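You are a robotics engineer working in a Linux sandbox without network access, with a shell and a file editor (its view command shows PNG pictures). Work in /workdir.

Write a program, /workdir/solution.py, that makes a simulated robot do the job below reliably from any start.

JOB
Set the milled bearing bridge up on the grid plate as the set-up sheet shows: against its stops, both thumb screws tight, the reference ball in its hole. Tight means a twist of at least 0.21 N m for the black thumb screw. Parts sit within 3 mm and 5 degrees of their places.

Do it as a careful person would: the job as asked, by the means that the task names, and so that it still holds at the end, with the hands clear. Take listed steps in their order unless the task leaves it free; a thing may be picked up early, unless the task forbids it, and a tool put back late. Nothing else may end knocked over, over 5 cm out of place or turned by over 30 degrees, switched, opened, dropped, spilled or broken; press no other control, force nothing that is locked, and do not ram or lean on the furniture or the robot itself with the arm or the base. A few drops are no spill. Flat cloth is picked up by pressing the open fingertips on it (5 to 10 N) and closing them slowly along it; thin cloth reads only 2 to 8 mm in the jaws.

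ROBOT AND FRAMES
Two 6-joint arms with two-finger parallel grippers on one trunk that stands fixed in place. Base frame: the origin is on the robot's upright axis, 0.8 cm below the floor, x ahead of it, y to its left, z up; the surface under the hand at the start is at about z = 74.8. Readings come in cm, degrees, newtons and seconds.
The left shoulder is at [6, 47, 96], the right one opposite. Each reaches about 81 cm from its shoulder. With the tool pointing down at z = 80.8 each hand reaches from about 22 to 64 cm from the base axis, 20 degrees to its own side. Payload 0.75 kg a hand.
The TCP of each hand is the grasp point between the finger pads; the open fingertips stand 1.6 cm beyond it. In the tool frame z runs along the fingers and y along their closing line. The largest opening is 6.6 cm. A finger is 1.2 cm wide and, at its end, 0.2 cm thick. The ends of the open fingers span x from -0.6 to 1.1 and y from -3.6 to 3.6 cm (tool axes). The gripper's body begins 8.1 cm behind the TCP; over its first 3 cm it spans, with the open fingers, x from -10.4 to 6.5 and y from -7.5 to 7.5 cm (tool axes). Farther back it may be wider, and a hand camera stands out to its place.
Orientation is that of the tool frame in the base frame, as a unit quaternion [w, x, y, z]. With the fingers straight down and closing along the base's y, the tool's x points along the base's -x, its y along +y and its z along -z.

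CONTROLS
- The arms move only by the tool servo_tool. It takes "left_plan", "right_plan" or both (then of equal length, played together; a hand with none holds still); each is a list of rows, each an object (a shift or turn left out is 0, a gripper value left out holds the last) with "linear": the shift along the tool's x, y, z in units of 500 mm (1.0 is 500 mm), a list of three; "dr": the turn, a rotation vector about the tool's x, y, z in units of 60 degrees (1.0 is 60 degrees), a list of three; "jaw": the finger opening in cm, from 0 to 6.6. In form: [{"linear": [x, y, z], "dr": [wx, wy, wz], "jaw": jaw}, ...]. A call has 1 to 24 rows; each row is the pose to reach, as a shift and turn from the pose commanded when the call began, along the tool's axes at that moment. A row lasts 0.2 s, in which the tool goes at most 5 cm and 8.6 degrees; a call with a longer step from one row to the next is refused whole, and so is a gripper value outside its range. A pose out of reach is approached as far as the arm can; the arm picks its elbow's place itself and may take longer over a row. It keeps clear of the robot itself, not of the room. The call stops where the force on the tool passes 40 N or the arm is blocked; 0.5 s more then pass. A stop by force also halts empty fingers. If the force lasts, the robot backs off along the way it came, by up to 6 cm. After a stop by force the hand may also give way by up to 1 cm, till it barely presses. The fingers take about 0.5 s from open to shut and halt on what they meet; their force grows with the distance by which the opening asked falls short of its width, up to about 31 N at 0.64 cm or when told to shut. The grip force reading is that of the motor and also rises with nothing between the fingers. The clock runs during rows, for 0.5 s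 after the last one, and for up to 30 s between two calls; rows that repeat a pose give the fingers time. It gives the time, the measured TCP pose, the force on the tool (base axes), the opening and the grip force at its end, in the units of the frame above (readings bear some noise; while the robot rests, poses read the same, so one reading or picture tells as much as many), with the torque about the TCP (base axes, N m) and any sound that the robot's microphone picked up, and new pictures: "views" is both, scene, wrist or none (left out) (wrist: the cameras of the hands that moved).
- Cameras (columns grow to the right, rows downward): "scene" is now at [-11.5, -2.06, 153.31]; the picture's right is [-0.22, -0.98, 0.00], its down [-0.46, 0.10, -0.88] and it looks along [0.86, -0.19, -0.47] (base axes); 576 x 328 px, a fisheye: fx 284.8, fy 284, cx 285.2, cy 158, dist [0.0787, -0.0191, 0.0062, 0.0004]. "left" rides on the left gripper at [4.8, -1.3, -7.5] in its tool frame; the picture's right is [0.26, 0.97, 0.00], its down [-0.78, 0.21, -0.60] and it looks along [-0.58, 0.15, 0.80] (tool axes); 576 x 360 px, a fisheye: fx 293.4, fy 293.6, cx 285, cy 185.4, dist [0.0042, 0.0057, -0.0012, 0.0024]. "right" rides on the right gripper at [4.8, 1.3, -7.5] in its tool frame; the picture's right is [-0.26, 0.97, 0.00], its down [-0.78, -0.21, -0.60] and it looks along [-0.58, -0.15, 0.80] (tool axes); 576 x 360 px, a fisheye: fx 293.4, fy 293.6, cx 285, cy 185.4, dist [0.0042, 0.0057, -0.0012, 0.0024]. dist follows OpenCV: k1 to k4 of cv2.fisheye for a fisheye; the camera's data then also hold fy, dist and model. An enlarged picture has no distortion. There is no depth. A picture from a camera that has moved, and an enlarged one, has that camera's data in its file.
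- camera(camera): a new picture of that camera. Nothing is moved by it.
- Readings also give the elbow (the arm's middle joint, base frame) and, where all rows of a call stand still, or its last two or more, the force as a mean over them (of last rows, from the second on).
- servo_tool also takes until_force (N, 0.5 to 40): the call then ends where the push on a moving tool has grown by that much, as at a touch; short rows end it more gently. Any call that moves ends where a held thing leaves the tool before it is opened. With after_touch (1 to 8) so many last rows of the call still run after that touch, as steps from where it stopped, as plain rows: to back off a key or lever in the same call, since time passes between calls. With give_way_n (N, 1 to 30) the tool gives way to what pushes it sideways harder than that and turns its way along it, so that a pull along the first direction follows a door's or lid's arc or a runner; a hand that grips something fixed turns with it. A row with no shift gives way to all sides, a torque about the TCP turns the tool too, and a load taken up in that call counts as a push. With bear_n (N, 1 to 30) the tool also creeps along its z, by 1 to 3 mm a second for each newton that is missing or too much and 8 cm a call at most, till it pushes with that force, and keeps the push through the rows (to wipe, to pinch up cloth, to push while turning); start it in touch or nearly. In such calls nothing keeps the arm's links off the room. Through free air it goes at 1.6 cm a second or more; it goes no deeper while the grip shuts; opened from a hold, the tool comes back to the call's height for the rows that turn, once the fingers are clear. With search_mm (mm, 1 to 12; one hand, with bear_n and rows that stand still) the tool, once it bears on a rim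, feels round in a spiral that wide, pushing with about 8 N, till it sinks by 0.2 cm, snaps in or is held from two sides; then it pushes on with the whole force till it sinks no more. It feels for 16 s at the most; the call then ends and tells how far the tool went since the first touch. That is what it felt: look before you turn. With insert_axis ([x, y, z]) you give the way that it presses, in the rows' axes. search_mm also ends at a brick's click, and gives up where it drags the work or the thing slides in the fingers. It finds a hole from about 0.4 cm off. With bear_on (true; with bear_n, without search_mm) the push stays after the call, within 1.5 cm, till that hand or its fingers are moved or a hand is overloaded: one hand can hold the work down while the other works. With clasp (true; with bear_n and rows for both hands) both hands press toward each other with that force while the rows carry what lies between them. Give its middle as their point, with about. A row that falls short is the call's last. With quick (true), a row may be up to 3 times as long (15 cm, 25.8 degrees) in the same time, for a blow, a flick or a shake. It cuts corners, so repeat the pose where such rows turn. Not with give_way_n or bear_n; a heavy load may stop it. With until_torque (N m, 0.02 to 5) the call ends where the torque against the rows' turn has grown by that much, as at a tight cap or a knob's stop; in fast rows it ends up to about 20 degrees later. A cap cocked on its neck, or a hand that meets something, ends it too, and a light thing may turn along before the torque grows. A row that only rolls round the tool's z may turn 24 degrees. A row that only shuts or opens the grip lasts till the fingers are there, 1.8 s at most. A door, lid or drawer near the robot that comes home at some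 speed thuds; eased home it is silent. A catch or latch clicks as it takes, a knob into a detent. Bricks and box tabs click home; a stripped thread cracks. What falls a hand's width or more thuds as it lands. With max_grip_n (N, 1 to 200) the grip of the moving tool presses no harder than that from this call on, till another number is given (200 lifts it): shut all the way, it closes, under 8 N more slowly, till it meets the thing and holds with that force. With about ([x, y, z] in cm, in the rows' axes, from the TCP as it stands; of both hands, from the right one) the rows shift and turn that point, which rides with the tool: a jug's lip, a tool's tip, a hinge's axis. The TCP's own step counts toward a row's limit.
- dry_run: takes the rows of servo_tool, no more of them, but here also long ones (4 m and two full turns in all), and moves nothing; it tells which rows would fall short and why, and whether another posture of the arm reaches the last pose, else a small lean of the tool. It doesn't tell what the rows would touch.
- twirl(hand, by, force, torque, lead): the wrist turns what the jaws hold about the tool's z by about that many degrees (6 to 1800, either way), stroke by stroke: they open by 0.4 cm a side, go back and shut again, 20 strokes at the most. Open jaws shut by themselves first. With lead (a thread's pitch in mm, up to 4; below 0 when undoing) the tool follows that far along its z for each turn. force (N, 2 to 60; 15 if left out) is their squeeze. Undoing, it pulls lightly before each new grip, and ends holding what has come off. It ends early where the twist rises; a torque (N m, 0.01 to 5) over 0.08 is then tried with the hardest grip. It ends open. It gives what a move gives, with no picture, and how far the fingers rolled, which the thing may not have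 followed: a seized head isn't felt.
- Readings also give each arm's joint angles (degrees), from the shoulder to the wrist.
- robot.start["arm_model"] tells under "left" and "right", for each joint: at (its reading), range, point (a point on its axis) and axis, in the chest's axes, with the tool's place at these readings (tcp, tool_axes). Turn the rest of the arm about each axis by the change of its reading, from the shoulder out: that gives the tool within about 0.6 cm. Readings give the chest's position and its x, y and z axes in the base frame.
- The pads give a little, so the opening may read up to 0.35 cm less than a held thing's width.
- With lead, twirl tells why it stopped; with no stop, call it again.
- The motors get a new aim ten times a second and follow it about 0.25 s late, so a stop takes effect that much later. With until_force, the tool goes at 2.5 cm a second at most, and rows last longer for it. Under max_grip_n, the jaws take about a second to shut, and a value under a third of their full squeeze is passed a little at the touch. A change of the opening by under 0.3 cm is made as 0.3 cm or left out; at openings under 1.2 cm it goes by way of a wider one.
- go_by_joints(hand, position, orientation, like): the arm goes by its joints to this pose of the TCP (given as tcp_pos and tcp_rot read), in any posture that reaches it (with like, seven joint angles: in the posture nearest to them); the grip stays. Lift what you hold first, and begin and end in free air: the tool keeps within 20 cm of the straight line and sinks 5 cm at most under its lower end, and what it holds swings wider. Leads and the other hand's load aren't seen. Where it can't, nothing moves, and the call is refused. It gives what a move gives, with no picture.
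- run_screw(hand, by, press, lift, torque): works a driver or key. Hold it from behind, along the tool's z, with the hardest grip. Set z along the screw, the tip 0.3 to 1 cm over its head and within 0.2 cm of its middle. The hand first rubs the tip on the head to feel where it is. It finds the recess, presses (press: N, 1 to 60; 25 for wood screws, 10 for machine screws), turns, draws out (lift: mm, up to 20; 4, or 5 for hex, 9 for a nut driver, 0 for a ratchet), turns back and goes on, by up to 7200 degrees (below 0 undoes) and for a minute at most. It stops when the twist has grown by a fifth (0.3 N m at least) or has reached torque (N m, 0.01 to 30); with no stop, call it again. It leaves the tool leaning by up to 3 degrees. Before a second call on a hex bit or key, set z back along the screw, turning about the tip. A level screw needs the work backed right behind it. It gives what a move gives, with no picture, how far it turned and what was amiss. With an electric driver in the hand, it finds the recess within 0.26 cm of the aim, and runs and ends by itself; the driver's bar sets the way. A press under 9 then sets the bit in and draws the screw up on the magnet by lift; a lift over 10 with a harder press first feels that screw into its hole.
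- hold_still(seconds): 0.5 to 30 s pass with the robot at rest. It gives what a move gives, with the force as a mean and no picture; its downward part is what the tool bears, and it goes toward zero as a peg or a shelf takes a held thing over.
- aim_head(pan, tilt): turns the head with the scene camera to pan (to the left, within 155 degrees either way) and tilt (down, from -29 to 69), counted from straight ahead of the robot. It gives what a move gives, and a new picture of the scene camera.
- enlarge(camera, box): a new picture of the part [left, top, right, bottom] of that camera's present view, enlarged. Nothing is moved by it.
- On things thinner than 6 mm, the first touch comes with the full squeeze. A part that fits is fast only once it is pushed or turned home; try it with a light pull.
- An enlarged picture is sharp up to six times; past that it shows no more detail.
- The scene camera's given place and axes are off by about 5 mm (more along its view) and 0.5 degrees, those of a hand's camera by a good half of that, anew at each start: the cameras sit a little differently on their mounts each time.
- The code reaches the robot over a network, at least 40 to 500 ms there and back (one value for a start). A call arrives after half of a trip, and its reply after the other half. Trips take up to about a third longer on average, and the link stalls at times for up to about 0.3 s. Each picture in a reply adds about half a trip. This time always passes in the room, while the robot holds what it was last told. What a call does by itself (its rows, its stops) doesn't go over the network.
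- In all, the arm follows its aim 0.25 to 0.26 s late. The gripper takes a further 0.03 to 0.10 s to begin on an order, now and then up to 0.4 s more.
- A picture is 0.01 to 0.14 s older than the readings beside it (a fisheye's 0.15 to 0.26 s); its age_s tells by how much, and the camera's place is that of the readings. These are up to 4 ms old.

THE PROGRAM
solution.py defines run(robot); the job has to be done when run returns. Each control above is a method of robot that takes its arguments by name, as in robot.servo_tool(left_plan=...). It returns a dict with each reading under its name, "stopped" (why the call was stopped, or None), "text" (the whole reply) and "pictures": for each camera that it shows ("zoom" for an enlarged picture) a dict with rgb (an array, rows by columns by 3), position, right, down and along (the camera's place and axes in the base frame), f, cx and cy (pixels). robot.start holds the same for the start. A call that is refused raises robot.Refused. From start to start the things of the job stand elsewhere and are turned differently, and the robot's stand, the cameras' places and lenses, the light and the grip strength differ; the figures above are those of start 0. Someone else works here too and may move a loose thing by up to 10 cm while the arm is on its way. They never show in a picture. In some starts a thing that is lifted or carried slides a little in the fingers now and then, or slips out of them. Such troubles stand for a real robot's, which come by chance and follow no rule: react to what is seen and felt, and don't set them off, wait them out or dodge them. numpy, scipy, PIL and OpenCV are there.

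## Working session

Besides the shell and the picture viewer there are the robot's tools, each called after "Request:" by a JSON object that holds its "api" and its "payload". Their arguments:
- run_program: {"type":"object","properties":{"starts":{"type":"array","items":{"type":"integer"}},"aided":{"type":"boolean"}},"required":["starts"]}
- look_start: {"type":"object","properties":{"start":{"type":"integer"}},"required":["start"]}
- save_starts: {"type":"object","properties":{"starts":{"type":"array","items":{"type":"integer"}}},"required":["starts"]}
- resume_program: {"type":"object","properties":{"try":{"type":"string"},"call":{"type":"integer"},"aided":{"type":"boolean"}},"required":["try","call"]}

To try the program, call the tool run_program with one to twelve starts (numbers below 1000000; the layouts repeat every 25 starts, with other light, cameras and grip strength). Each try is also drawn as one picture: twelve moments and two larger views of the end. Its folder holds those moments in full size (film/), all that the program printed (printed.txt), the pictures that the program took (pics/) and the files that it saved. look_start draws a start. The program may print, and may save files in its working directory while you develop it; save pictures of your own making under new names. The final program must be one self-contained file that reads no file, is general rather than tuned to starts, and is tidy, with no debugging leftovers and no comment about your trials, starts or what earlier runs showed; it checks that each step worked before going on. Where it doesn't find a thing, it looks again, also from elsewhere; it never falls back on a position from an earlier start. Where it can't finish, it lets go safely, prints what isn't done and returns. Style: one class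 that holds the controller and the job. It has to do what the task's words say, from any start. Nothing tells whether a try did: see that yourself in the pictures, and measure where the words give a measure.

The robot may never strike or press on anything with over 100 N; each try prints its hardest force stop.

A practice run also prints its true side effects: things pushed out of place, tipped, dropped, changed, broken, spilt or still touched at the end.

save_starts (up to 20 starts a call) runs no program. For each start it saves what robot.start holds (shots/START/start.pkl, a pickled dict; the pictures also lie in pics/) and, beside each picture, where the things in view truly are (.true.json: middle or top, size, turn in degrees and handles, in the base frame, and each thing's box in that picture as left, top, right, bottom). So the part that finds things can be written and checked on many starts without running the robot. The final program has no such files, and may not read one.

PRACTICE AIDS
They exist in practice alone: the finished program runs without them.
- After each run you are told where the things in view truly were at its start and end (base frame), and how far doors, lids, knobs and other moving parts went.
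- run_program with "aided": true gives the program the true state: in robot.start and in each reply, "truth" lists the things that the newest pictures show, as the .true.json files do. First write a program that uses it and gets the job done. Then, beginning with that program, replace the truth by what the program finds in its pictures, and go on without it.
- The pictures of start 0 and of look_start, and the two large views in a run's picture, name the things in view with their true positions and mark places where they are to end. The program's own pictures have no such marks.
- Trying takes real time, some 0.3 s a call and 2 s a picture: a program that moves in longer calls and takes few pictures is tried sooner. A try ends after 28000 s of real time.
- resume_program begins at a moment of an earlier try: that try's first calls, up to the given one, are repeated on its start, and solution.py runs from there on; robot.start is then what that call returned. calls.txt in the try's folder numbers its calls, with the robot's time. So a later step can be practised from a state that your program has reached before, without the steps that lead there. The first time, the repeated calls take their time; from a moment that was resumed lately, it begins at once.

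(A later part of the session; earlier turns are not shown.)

View /tmp/ends.png

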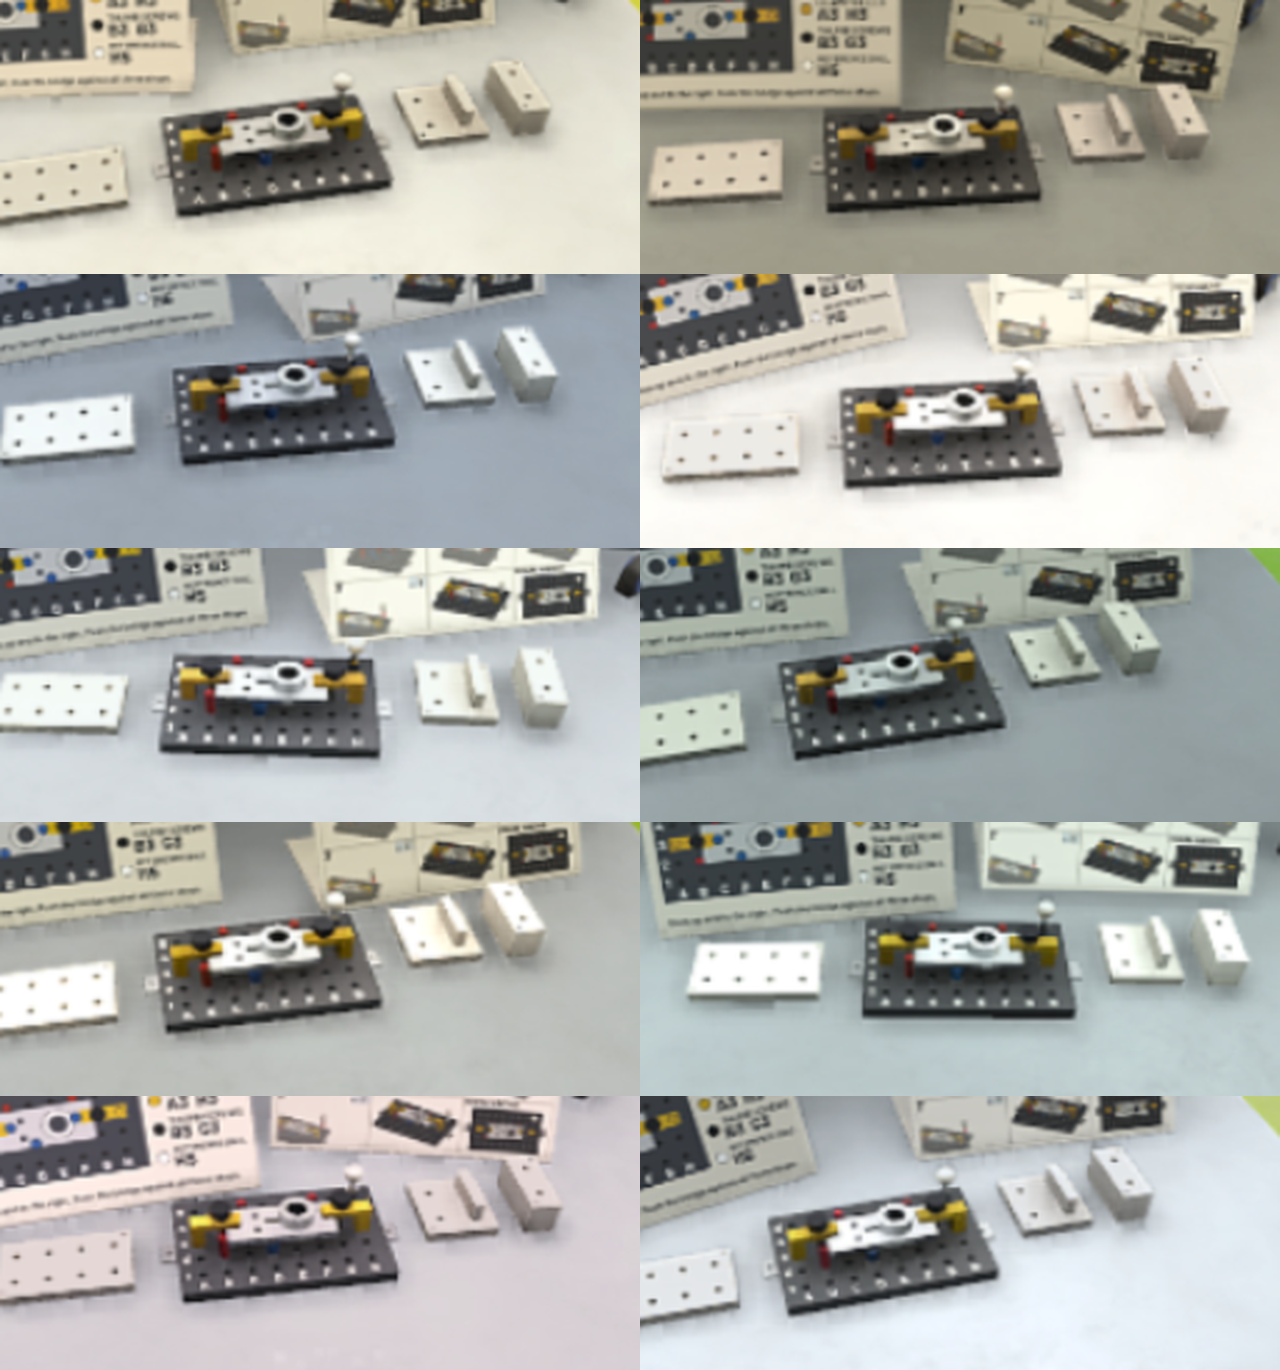

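View /workdir/runs/028_start205/film.png

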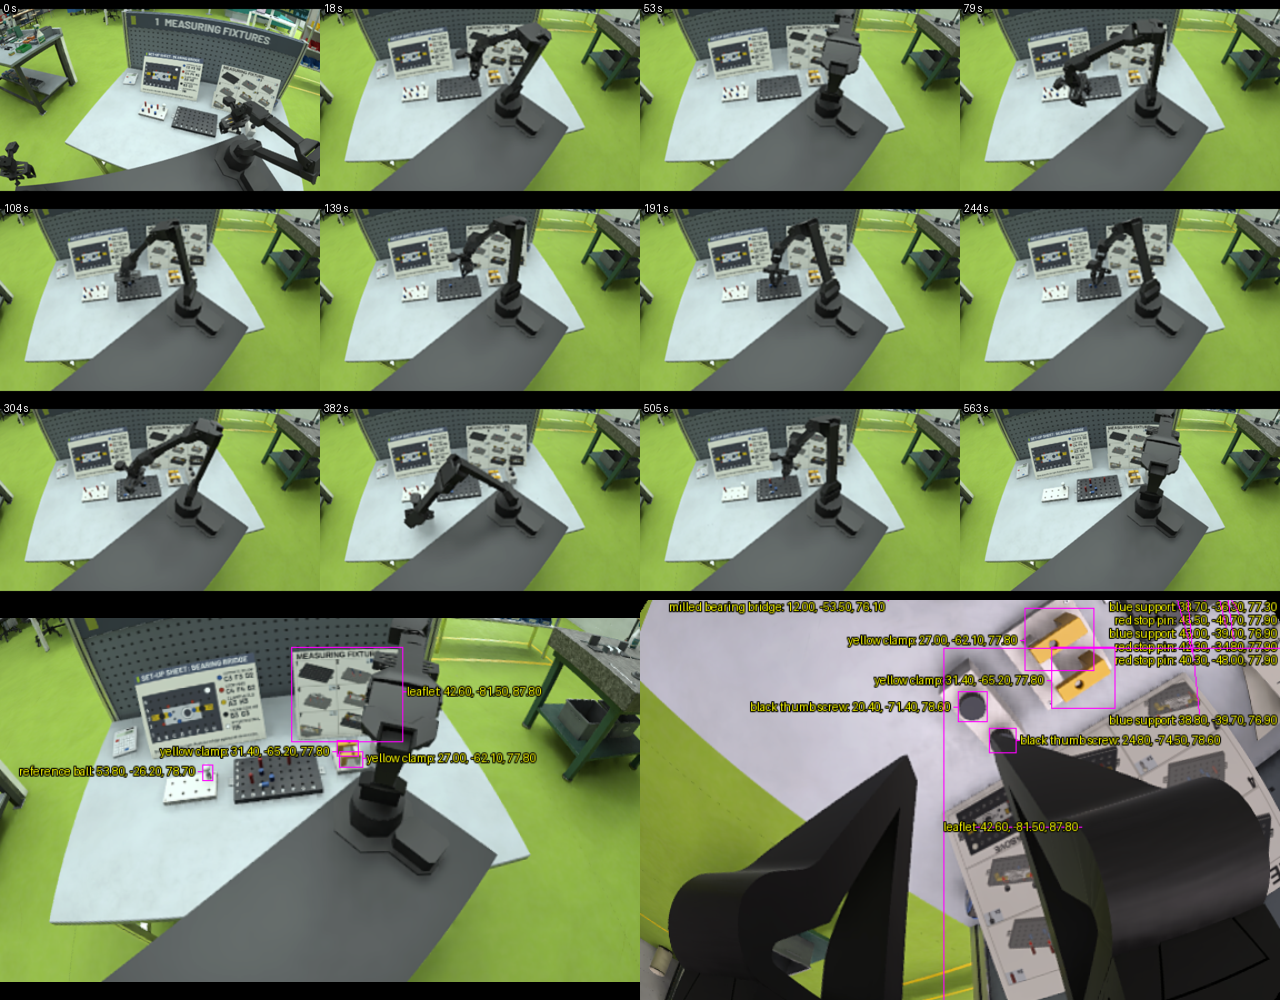

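```bash
cd /workdir && sed -n 520,1010p solution.py
```

```text
        return stack[layer, row, column]

    edges = np.exp(-0.5 * (lookup(apart, line.bins, spots) / slack) ** 2).mean(-1)
    tinted = line.colours > 0
    if tinted.sum() < 5:
        return edges
    within = (spots - line.normals * (0.2 * line.scale * line.outward)[:, None])[..., tinted, :]
    return edges * np.clip(0.15 + 1.3 * lookup(masks, line.colours[tinted], within).mean(-1), 0, 1)


def sightings(form, stances, shot, wanted):
    """The likeliest poses of a thing in the picture. Each of the stances may be shifted sideways to wanted places."""
    colour = form.solids[0].colour
    apart, masks = edge_map(shot)
    telling = cv2.erode(masks[colour].astype(np.uint8), np.ones((3, 3))) if colour else (apart.min(0) < 1).astype(np.uint8)
    tile = int(min(0.22 * shot.focal[0], 192))
    spots = np.argwhere(cv2.dilate(telling, np.ones((41, 41)))[::4, ::4])[:, ::-1] * 4
    tiles = spots // tile @ [1, 100]
    found = []
    for stance, ground in stances:
        middle = at(stance, form.middle)
        places = on_level(shot, spots, middle[2])
        fitting = wanted(places, ground) & (rays(shot, spots)[:, 2] < -0.3)
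        for number in np.unique(tiles[fitting]):
            members = np.flatnonzero(fitting & (tiles == number))
            centre = places[members].mean(0)
            line = trace(body(form, frame(centre - middle) @ stance), shot, [body(GROUND, frame([0, 0, ground]))], 90, -999)
            if len(line.spots) >= 30:
                moved = line.spots + (spots[members] - pixels(shot, centre))[:, None]
                merit = agreement(line, moved, 2 + 0.015 * np.ptp(line.spots, axis=0).max())
                for _ in range(3):
                    place = places[members[merit.argmax()]]
                    found.append((merit.max(), frame(place - middle) @ stance, ground))
                    merit[length(places[members] - place) < 2] = 0
    return sorted(found, key=lambda entry: -entry[0])


def edge_offsets(line, reach):
    """How far across the outline the picture's edge lies at each point, in pixels, and whether there is one."""
    steps = np.arange(-reach - 1.5, reach + 1.6, 0.5)
    across = line.spots[:, None] + steps[:, None] * line.normals[:, None]
    along = line.normals[:, None, ::-1] * [1, -1]
    profile = np.mean([sample(line.shot.rgb, across + k * along) for k in (-2, -1, 0, 1, 2)], 0)
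    slope = length(profile[:, 4:] + profile[:, 3:-1] - profile[:, 1:-3] - profile[:, :-4])
    before, here, after, steps = slope[:, :-2], slope[:, 1:-1], slope[:, 2:], steps[3:-3]
    merit = np.sqrt(here) * (here >= before) * (here > after) * (here > 12) * np.exp(-(steps / reach) ** 2)
    best = np.arange(len(merit)), merit.argmax(1)
    bend = np.minimum(before[best] - 2 * here[best] + after[best], -1e-6)
    return steps[best[1]] + np.clip(0.25 * (before[best] - after[best]) / bend, -0.5, 0.5), merit[best] > 0


def fit_body(thing, shots, doubt, screens=(), pivot=None):
    """Fits a thing's outline to the pictures.

    doubt is how far it may be off: along and about the axes of pivot, a frame fixed to the thing.
    Gives the pose, how well the pictures confirm it and how much of the outline shows (both 0 to 1).
    """
    doubt = np.array(doubt, float)
    pivot = np.eye(4) if pivot is None else pivot
    random = np.random.default_rng(0)

    def posed(x):
        return thing.pose @ pivot @ nudge(x[:6] * doubt) @ inverse(pivot)

    def traces(x):
        pose = posed(x)
        lines = [trace(body(thing.shape, pose), shot, screens) for shot in shots]
        lines = [line for line in lines if len(line.spots) >= 12]
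        for line in lines:
            moved = [at(posed(x + step) @ inverse(pose), line.points) for step in 0.01 * np.eye(7)[:6]]
            line.slopes = (pixels(line.shot, np.array(moved)) - line.spots) / 0.01
        return lines

    x, cloud = np.zeros(7), np.eye(6)
    for stage in range(5):
        lines = traces(x)
        if not lines:
            return Record(pose=thing.pose, merit=0.0, shown=0.0)
        tries = random.multivariate_normal(np.zeros(6), cloud, 2500 if stage == 0 else 800)
        merit = -0.004 * ((x[:6] + tries) ** 2).sum(1)
        for line in lines:
            moves = np.tensordot(tries, line.slopes, 1)
            merit += agreement(line, line.spots + moves, max(0.25 * moves.std(), 1.2)) / len(lines)
        best = tries[np.argsort(-merit)[:25]]
        x[:6] += best[0]
        cloud = 0.5 * (best - best[0]).T @ (best - best[0]) / len(best)
    for reach in (5, 3, 2, 2):
        lines = traces(x) or lines
        offsets, found = (np.concatenate(part) for part in zip(*(edge_offsets(line, reach) for line in lines)))
        J = np.concatenate([np.c_[(line.slopes * line.normals).sum(2).T, 0.006 * line.scale * line.outward] for line in lines])
        noise = np.concatenate([0.4 + 0.008 * line.scale for line in lines])
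        step = np.zeros(7)
        for width in np.linspace(reach, 1.2, 5):
            weight = found / (1 + ((offsets - J @ step) / (width * noise)) ** 2) ** 2 / (2.5 * noise) ** 2
            step = np.linalg.solve(J.T * weight @ J + np.eye(7), J.T * weight @ offsets - x)
        x += step
    lines = traces(x) or lines
    merit = np.mean([agreement(line, line.spots, 1.2 + 0.015 * line.scale) * min(len(line.spots) / 50, 1) for line in lines])
    return Record(pose=posed(x), merit=merit, shown=np.mean([line.shown for line in lines]))


# ---------------------------------------------------------------- the set-up sheet, and ways to hold and rest the parts

SHEET = ([("support", hole, frame(HOLES[hole])) for hole in ("C3", "F3", "D2")]
         + [("pin", hole, frame(HOLES[hole])) for hole in ("C4", "F4", "B2")]
         + [("bridge", "the stops", frame([-0.05, -0.5, 2]))]
         + [("clamp", hole, frame(HOLES[hole], rot("z", yaw))) for hole, yaw in (("A3", 0), ("H3", 180))]
         + [("screw", hole, frame(HOLES[hole] + [0, 0, 4.2])) for hole in ("B3", "G3")]
         + [("ball", "H5", frame(HOLES["H5"]))])
PITCH, THREAD = 0.125, 0.5          # the thumb screws' pitch, and how far they go in by turning
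TWIST = 0.22                        # N m that a tight thumb screw has to withstand
BRIDGE_WEIGHT = 1.6                 # N
RACKED = ("support", "pin", "ball")

# Where a part is held: the point, the hand's heading, how far the fingertips pass the point, and the width there.
HOLDS = {"support": [((0, 0, 1.45), 0, 0.9, 1.6)],
         "pin": [((0, 0, 2.9), 0, 1.3, 1.2)],
         "ball": [((0, 0, 4.7), 0, 1.4, 2.4)],
         "screw": [((0, 0, 1.6), 0, 0.9, 2.8)],
         "bridge": [((2.07, 0, 2.6), heading, 1.0, 4.4) for heading in range(0, 360, 10)],
         "clamp": [((1.2, 0, 3.8), 0, 1.1, 2.0), ((1.2, 0, 3.8), 180, 1.1, 2.0),
                   ((2.25, 0, 4.0), 90, 0.45, 6.3), ((2.25, 0, 4.0), 270, 0.45, 6.3)]}
# Roll and pitch in which a part lies still on a flat top.
RESTS = {"support": [(0, 90), (0, 180)], "pin": [(0, 90)], "ball": [(0, 84.6)], "screw": [(0, 79.3), (0, 180)],
         "bridge": [(0, 0)], "clamp": [(90, 0), (-90, 0), (0, 39), (0, -90), (0, 180)]}
# Height of a part's origin in its holder, and in a spare hole of the plate.
STORED = {"support": -0.3, "pin": -0.3, "ball": -0.3, "clamp": -0.3, "screw": 3.4, "bridge": BENCH}
PLUGGED = {"support": 0, "pin": 0, "ball": 0, "clamp": 0, "screw": 3.3}
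TIPS = np.array([0.28, 0, 1.6])     # between the fingertips, in the tool's frame


def hand_balls(gap):
    """Balls (x, y, z and radius, in the tool's frame) that stand for the hand at this opening."""
    blade = [(x, gap / 2 + y, 1.6 - back, 0) for back in (0, 0.7, 1.5, 2.5, 3.7, 5.2, 6.8)
             for x in np.linspace(-0.22 - 0.4 * back, 0.78 + 0.19 * back, 2 if back < 1 else 3)
             for y in (0.1 * back, min(0.15 + 0.45 * back, 2.75))]
    housing = [(-0.2, 1.5, -9, 1.9), (-0.2, 4, -9, 1.9), (-0.2, 6.2, -9, 2.0), (5.3, 1.4, -8.25, 1.7),
               (-9.6, 1, -11.3, 2.4), (0, 1.5, -14, 2.4), (0, 1.5, -19, 2.4)]
    half = np.array(blade + housing)
    return np.vstack([half, half * [1, -1, 1, 1]])


def clearance(bodies, tools, balls):
    return (distance_to(bodies, at(tools, balls[..., :3])) - balls[..., 3]).min(-1)


def grip_at(pose, width, cost, play=1.4):
    """A grip: the tool's pose in the part's frame, the part's width there, and how awkward it is."""
    opening = min(width + play, OPEN)
    return Record(pose=pose, width=width, opening=opening, balls=hand_balls(opening), cost=cost + (opening == OPEN))


def grips_for(kind):
    grips = []
    for (point, heading, reach, width), tilt, side, shallow in product(
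            HOLDS[kind], (5, 18, 30, 38, 45, 52, 58, 90, 110, 128, 140), (1, -1), (False, True)):
        pose = frame(point, pointing(heading, side * tilt)) @ frame([0, 0, 0.25 if shallow else reach] - TIPS)
        if clearance([body(SHAPES[kind])], pose, hand_balls(width + 0.3)) > 0.06:
            grips.append(grip_at(pose, width, min((tilt - 22) ** 2 / 700, 2) + 2 * shallow + (side < 0)))
    return grips


def rests(kind, ground, step):
    """The poses, at all yaws, in which a part may lie at the origin of a top at that height."""
    form = SHAPES[kind]
    turns = [rot("z", yaw) @ rot("y", pitch) @ rot("x", roll)
             for roll, pitch in RESTS[kind] for yaw in range(0, 1 if pitch == 180 and kind in ROUND else 360, step)]
    return [frame([*-(R @ form.middle)[:2], ground - (form.corners @ R[2]).min()], R) for R in turns]


def holder(kind, poses):
    """The holder of the parts that are stored at these poses."""
    pose = poses[0] if kind == "clamp" else frame(poses[0][:3, 3])
    places = at(inverse(pose), np.array(poses)[:, :3, 3])
    xs, ys, _ = zip(places.min(0) - 2.7, places.max(0) + 2.7)
    if kind == "clamp":
        return body(shape(box((xs[0], 7.2), ys, (-3, 0)), box((4.2, 5.55), (ys[0] + 1, ys[1] - 1), (0, 3.2))), pose)
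    return body(shape(box(xs, ys, (-7, 0))), pose)


def alike(kind, pose):
    """The poses of a part that cannot be told from this one."""
    return pose @ frame(R=rot("z", np.arange(0, 360 if kind in ROUND else 1, 10)))


def stop_gaps(goal, pose):
    """How far the bridge at this pose stays off each of the pins that it touches at its goal."""
    points = np.array([[-6.85, -2.5, 0.6], [-4.45, 2.9, 0.6], [4.55, 2.9, 0.6]])
    return ((at(inverse(goal) @ pose, points) - points) * [[1, 0, 0], [0, -1, 0], [0, -1, 0]]).sum(1)


def pivot_of(thing, axes=np.eye(3)):
    """A frame at the thing's middle with these axes, given in the thing's frame."""
    return frame(thing.shape.middle, thing.pose[:3, :3].T @ axes)

# ---------------------------------------------------------------- the controller and the job

class SetUp:
    """The controller and the job. A step that does not work raises RuntimeError and is tried again."""

    def __init__(self, robot):
        self.robot = robot
        self.arms = [Record(name=name, side=side, root=np.eye(4), offset=np.zeros(6), flex=np.zeros(6), fix=np.eye(4),
                            shoulder=np.add(robot.start["chest position"], robot.start["arm_model"][name]["point"][1]),
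                            lens=picture(robot.start["pictures"][name]), views=[],
                            aim=None, jaw=OPEN, wide=OPEN, load=None, parked=False)
                     for name, side in (("left", 1), ("right", -1))]
        self.note(robot.start)
        for arm in self.arms:
            arm.mount = arm.told_mount = inverse(arm.told) @ arm.lens.given
        self.rest = FOLDED              # how an arm waits
        self.base = None                # the robot's base frame
        self.scene = None               # the head camera's view
        self.fixed = [body(PLATE), body(GROUND, frame([0, 0, BENCH]))]
        self.fences = [body(GROUND, frame([0, 8.5, BENCH], rot("x", 63)))]      # the sheets that stand behind the plate
        self.parts = [Record(kind=kind, shape=SHAPES[kind], grips=grips_for(kind),
                             pose=None, home=None, last=None, in_hand=None, goal=None, done=False)
                      for kind, _, _ in SHEET]

    # ------------------------------------------------------------ readings

    def call(self, control, **arguments):
        try:
            reply = getattr(self.robot, control)(**arguments)
        except self.robot.Refused as refusal:
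            raise RuntimeError(f"{control} was refused: {refusal}") from refusal
        self.note(reply)
        return reply

    def note(self, reply):
        for arm in self.arms:
            if f"{arm.name}_tcp_pos" in reply:
                w, *xyz = reply[f"{arm.name}_tcp_rot"]
                arm.told = frame(reply[f"{arm.name}_tcp_pos"], Rotation.from_quat([*xyz, w]).as_matrix())
                arm.q = backward(frame(-arm.shoulder) @ arm.told)
                arm.gap = reply[f"{arm.name}_finger_gap"]
                arm.wrench = np.r_[reply[f"{arm.name}_wrist_force"], reply[f"{arm.name}_ft_torque"]]

    def tool(self, arm, q=None):
        """Where the tool truly is when the joints read q."""
        q = arm.q if q is None else q
        return arm.fix @ arm.root @ forward(q + arm.offset + arm.flex * weight_torques(q))

    def joints(self, arm, T):
        """What the joints read when the tool truly is at T."""
        q = backward(inverse(arm.fix @ arm.root) @ T) - arm.offset
        return q - arm.flex * weight_torques(q)

    # ------------------------------------------------------------ moving

    def jump(self, arm, q):
        """Sends the arm to the aim q by an absolute order, so that its aim is known afterwards."""
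        T = frame(arm.shoulder) @ forward(q)
        like = np.insert(q * [-arm.side, 1, 1, -arm.side, 1, -arm.side], 2, 0)
        self.call("go_by_joints", hand=arm.name, position=T[:3, 3].tolist(), like=like.tolist(),
                  orientation=np.roll(Rotation.from_matrix(T[:3, :3]).as_quat(), 1).tolist())
        arm.aim = np.array(q, float)

    def steady(self, arm):
        """Makes the arm's aim known again after a stop."""
        self.jump(arm, arm.q - trailing(weight_torques(arm.q), 0))

    def play(self, arm, rows, **options):
        """Runs rows of joint aims and jaw openings. Tells whether the twist ended them."""
        steps, last = [], arm.aim
        for aim, jaw in rows:
            aim = np.clip(aim, LOWEST_AIM, HIGHEST_AIM)
            step = inverse(forward(last)) @ forward(aim)
            count = int(max(length(step[:3, 3]) / 4.5, length(turn_vector(step[:3, :3])) / 7.5)) + 1
            steps += [(last + (aim - last) * (k + 1) / count, jaw) for k in range(count)]
            last = aim
        arm.parked = False
        for first in range(0, len(steps), 24):
            part = steps[first:first + 24]
            moves = inverse(forward(arm.aim)) @ forward(np.array([aim for aim, _ in part]))
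            plan = [{"linear": (T[:3, 3] / 50).tolist(), "dr": (turn_vector(T[:3, :3]) / 60).tolist(), "jaw": float(jaw)}
                    for T, (_, jaw) in zip(moves, part)]
            reply = self.call("servo_tool", **{f"{arm.name}_plan": plan}, **options)
            arm.aim, arm.jaw = part[-1]
            if reply["stopped"]:
                for each in self.arms:
                    each.aim = each.q
                if "until_torque" not in options:
                    raise RuntimeError(f"the {arm.name} arm was stopped: {reply['stopped']}")
                return True
        return False

    def aims(self, arm, path):
        weight = BRIDGE_WEIGHT if arm.load and arm.load.kind == "bridge" else 0
        return list(aims_along(arm.q, path) + yielding(np.vstack([arm.q, path]), [0, 0, weight]))

    def drive(self, arm, path, jaw=None):
        self.play(arm, [(aim, arm.jaw if jaw is None else jaw) for aim in self.aims(arm, path)])

    def line(self, arm, *poses, pace=0.6):
        """Joint angles that lead the tool straight from each pose to the next, by about pace cm a row."""
        legs = [between(A, B, pace, 4 * pace) for A, B in zip(poses, poses[1:]) if not np.allclose(A, B)]
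        return self.joints(arm, np.concatenate([*legs, poses[-1][None]]))

    def glide(self, arm, *poses, pace=0.6):
        self.drive(arm, self.line(arm, self.tool(arm), *poses, pace=pace))

    def jaws(self, arm, jaw, **options):
        self.play(arm, [(arm.aim, jaw)] * 2, **options)

    def bodies(self, without):
        return self.fixed + [part for part in self.parts if part.pose is not None and part is not without]

    def travel(self, arm, T, jaw=None):
        """Goes up, across and down to T, no higher than it takes to clear everything."""
        for other in self.arms:
            if other is not arm:
                self.park(other)
        here, balls = self.tool(arm), hand_balls(max(arm.gap, jaw or 0))
        if arm.load:
            balls = np.vstack([balls, np.pad(at(arm.load.in_hand, arm.load.shape.skin), ((0, 0), (0, 1)))])
        for level in min(here[2, 3], T[2, 3]) + np.arange(0, 16, 1.5):
            A, B = (raised(X, max(level - X[2, 3], 0)) for X in (here, T))
            start, end = self.joints(arm, A), self.joints(arm, B)
            if clearance(self.bodies(None) + self.fences, self.tool(arm, np.linspace(start, end, 40)), balls).min() > 1.3:
                break
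        self.drive(arm, np.vstack([self.line(arm, here, A, pace=1.2), sweep(start, end), self.line(arm, B, T, pace=1.2)]), jaw)

    def settle(self, arm, T, point, slack, height=0.7, way=UP):
        """Comes down to T; where that point of the tool ends beside the way through its place, it tries again."""
        aimed = T
        for attempt in range(6):
            self.glide(arm, raised(aimed, height), aimed, pace=0.5)
            miss = at(T, point) - at(self.tool(arm), point)
            aside = miss - way * miss[2] / way[2]
            if max(abs(T[:3, 1] @ aside) / slack, length(aside) / max(slack, 0.12)) < 1 + attempt / 5:
                break
            aimed = frame(miss / (attempt + 1.7)) @ aimed

    def sink(self, arm, height, push=0.0, short=0.65):
        """Goes on straight down till the TCP is at that height, and presses for a moment with that force."""
        here = self.tool(arm)
        path = self.line(arm, here, raised(here, height - here[2, 3]), pace=0.35)
        aims = self.aims(arm, path)
        if push:
            aims[-1:-1] = [aims[-2] + yielding(path[-1], -push * part * UP) for part in (0.5, 1, 1, 1, 0.3)]
        self.play(arm, [(aim, arm.jaw) for aim in aims])
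        if self.tool(arm)[2, 3] > height + short:
            raise RuntimeError(f"the {arm.name} hand did not get down")

    def dip(self, arm, angle):
        """Lowers the arm by the shoulder alone: joints that stick and slip in turn would make the tool waver."""
        path = arm.q + SHOULDER * angle * np.vstack([eased(4), 1])
        self.play(arm, [(np.where(SHOULDER, aim, arm.aim), arm.jaw) for aim in self.aims(arm, path)])

    def rise(self, arm):
        here = self.tool(arm)
        if arm.views and here[2, 3] < 13:
            self.glide(arm, raised(here, 14 - here[2, 3]), pace=1.0)

    def park(self, arm):
        if not arm.parked:
            self.rise(arm)
            rest = self.rest * [arm.side, 1, 1, 1, 1, 1]
            for q in np.linspace(arm.q, rest, int(abs(rest[0] - arm.q[0]) / 80) + 2)[1:]:
                self.jump(arm, q)
            arm.parked, arm.fix = True, np.eye(4)

    # ------------------------------------------------------------ looking

    def snap(self, arm):
        shot = picture(self.call("camera", camera=arm.name)["pictures"][arm.name])
        shot.camera, shot.pose, shot.screens = arm.name, self.tool(arm) @ arm.mount, [fingers(arm.gap, self.tool(arm))]
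        return shot

    def view(self, arm):
        """The hand camera's present view, without a new picture."""
        return Record(**dict(vars(arm.lens), camera=arm.name, given=arm.told @ arm.told_mount,
                             pose=self.tool(arm) @ arm.mount, screens=[fingers(arm.gap, self.tool(arm))]))

    def zoom(self, view, points, border=8):
        """An enlarged picture of the part of this view that shows the points."""
        spots = pixels(view, points)
        size = np.array(view.rgb.shape[1::-1])
        side = int(np.clip(np.ptp(spots, axis=0).max() + 2 * border, 96, size[1]))
        corner = np.clip((spots.min(0) + spots.max(0) - side) / 2, 0, size - side).astype(int)
        reply = self.call("enlarge", camera=view.camera, box=[*corner.tolist(), *(corner + side).tolist()])
        shot = picture(reply["pictures"]["zoom"])
        shot.camera, shot.screens = view.camera, view.screens
        shot.pose = view.pose @ frame(R=view.given[:3, :3].T @ shot.given[:3, :3])
        return shot

    def turn_head(self, pan, tilt):
        shot = picture(self.call("aim_head", pan=float(pan), tilt=float(tilt))["pictures"]["scene"])
        shot.camera, shot.pose = "scene", shot.given
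        return shot

    def find_plate(self):
        """Finds the grid plate with the head's camera, and a way for the arms to wait that leaves it in view."""
        for (tilt, rest), pan in product(((52, FOLDED), (48, SWUNG_BACK), (44, FOLDED)), (0, -45, 45, -80, 80)):
            if pan == 0:
                self.rest = rest
                for arm in self.arms:
                    arm.parked = False
                    self.park(arm)
            view = self.turn_head(pan, tilt)
            guesses = plate_guesses(view, 76)
            for plate in [T for T in guesses if abs(bearing(T[:3, 3] - view.given[:3, 3]) - pan) < 27][:2]:
                view.pose = inverse(plate) @ view.given
                shot = self.zoom(view, GRID)
                match = search_grid(shot, np.zeros(3), [1.2, 1.8, 0.5], [0.3, 0.3, 3])
                if match and match.used.sum() >= 36:
                    view.pose = match.pose @ inverse(shot.pose) @ view.pose
                    plate = view.given @ inverse(view.pose)
                    self.scene, self.base = view, inverse(frame(plate[:3, 3], rot("z", bearing(plate[:3, 0]))))
                    self.fences.append(body(shape(box((-40, 18.5), (-61.5, 61.5), (76, 85))), self.base))  # the robot's deck
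                    return
        raise RuntimeError("the grid plate was not found")

    def vantage(self, arm, point, swerve, tilt, roll, distance):
        """A pose of the tool from which the hand's camera sees the point, or None."""
        R = pointing(bearing(point - arm.root[:3, 3]) + swerve, tilt) @ rot("z", roll)
        T = frame(point - at(frame(R=R) @ arm.mount, [0, -0.12 * distance, distance]), R)
        T[2, 3] = max(T[2, 3], 11)
        for _ in range(12):
            if comfort(self.joints(arm, T)) > 0 and clearance(self.fences, T, hand_balls(OPEN)) > 1:
                return T
            T[:2, 3] += 1.5 * unit(arm.root[:2, 3] - T[:2, 3])
        return None

    def calibrate(self, arm):
        """Fits the arm's stand, its joints' errors and its camera's seat to all its views of the grid."""
        q = np.array([view.q for view in arm.views])
        seen = inverse(np.array([view.pose for view in arm.views]))
        floor = np.diag([0.015] * 3 + [0.05] * 3) ** 2
        weights = inverse(np.linalg.cholesky(np.array([view.spread + floor for view in arm.views])))
        doubt = np.r_[0.8, 0.8, 0.8, 0.1, 0.1, 0.6, 1, 1, 1, 3, 3, 3, 0, 0.05, 0.05, 0.2, 0.2, 0, [0.3] * 6]

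        def misfit(x):
            stand, arm.offset, arm.flex, seat = (x * doubt).reshape(4, 6)
            arm.root, arm.mount = nudge(stand) @ self.base @ frame(arm.shoulder), arm.told_mount @ nudge(seat)
            return np.r_[(weights @ six(seen @ self.tool(arm, q) @ arm.mount)[..., None]).ravel(), x]

        misfit(least_squares(misfit, np.zeros(24)).x)

    def learn_arm(self, arm):
        """Looks at the empty plate from several sides to learn where this hand truly goes."""
        arm.root = self.base @ frame(arm.shoulder)
        if length(arm.root[:2, 3]) > 92:
            return
        for way in ((0, 10, 0, 24), (35, 12, 0, 25), (-35, 12, 0, 25), (0, 22, 0, 36),
                    (0, 15, 45, 24), (0, 15, -45, 24), (0, 30, 0, 15)):
            T = self.vantage(arm, np.zeros(3), *way)
            if T is None:
                continue
            self.travel(arm, T, OPEN)
            shot = self.snap(arm)
            doubt = 0.4 if arm.views else 1
            match = search_grid(shot, self.tool(arm)[:3, 3], [0.6 * doubt] * 3, [2.5 * doubt] * 3)
            if match and match.used.sum() >= 18:
                match.q = arm.q
                arm.views.append(match)
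                self.calibrate(arm)

    def hands(self):
        return [arm for arm in self.arms if len(arm.views) >= 4]

    def check_grid(self, arm):
        """Corrects the hand's place by the holes that it sees from where it is, and gives that picture."""
        shot = self.snap(arm)
        match = match_grid(shot, *dark_spots(shot), shot.pose, (8, 4, 2))
        if match and match.used.sum() >= 6 and match.error < 0.6:
            doubt = np.diag([0.1] * 3 + [0.2] * 3) ** 2
            pose = shot.pose @ nudge(doubt @ inverse(doubt + 2 * match.spread) @ six(inverse(shot.pose) @ match.pose))
            arm.fix, shot.pose = pose @ inverse(shot.pose) @ arm.fix, pose
        return shot

    def vacant(self, part, pose):
        """Whether no other part of the same kind is known to be at that pose."""
        return all(length(at(pose, part.shape.middle) - at(other.pose, part.shape.middle)) > 1.2 for other in self.parts
                   if other.kind == part.kind and other.pose is not None and other is not part)

    def look_at(self, arm, part, pose, doubt, pivot, sure=0.42):
        """The pose, near the expected one, in which the hand's camera shows the part; None if it does not."""
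        shot = self.zoom(self.view(arm), at(pose, part.shape.skin), 8 + 40 * max(doubt[:3]))
        best = None
        for width in (1, 2.5, 1.5):
            fit = fit_body(body(part.shape, best.pose if width == 1.5 else pose), [shot], width * np.array(doubt),
                           self.bodies(part), pivot)
            if best is None or fit.merit > best.merit + 0.02:
                best = fit
            if best.merit > 0.68:
                break
        return best.pose if best.merit > sure and self.vacant(part, best.pose) else None

    def spot(self, arm, part, doubt):
```

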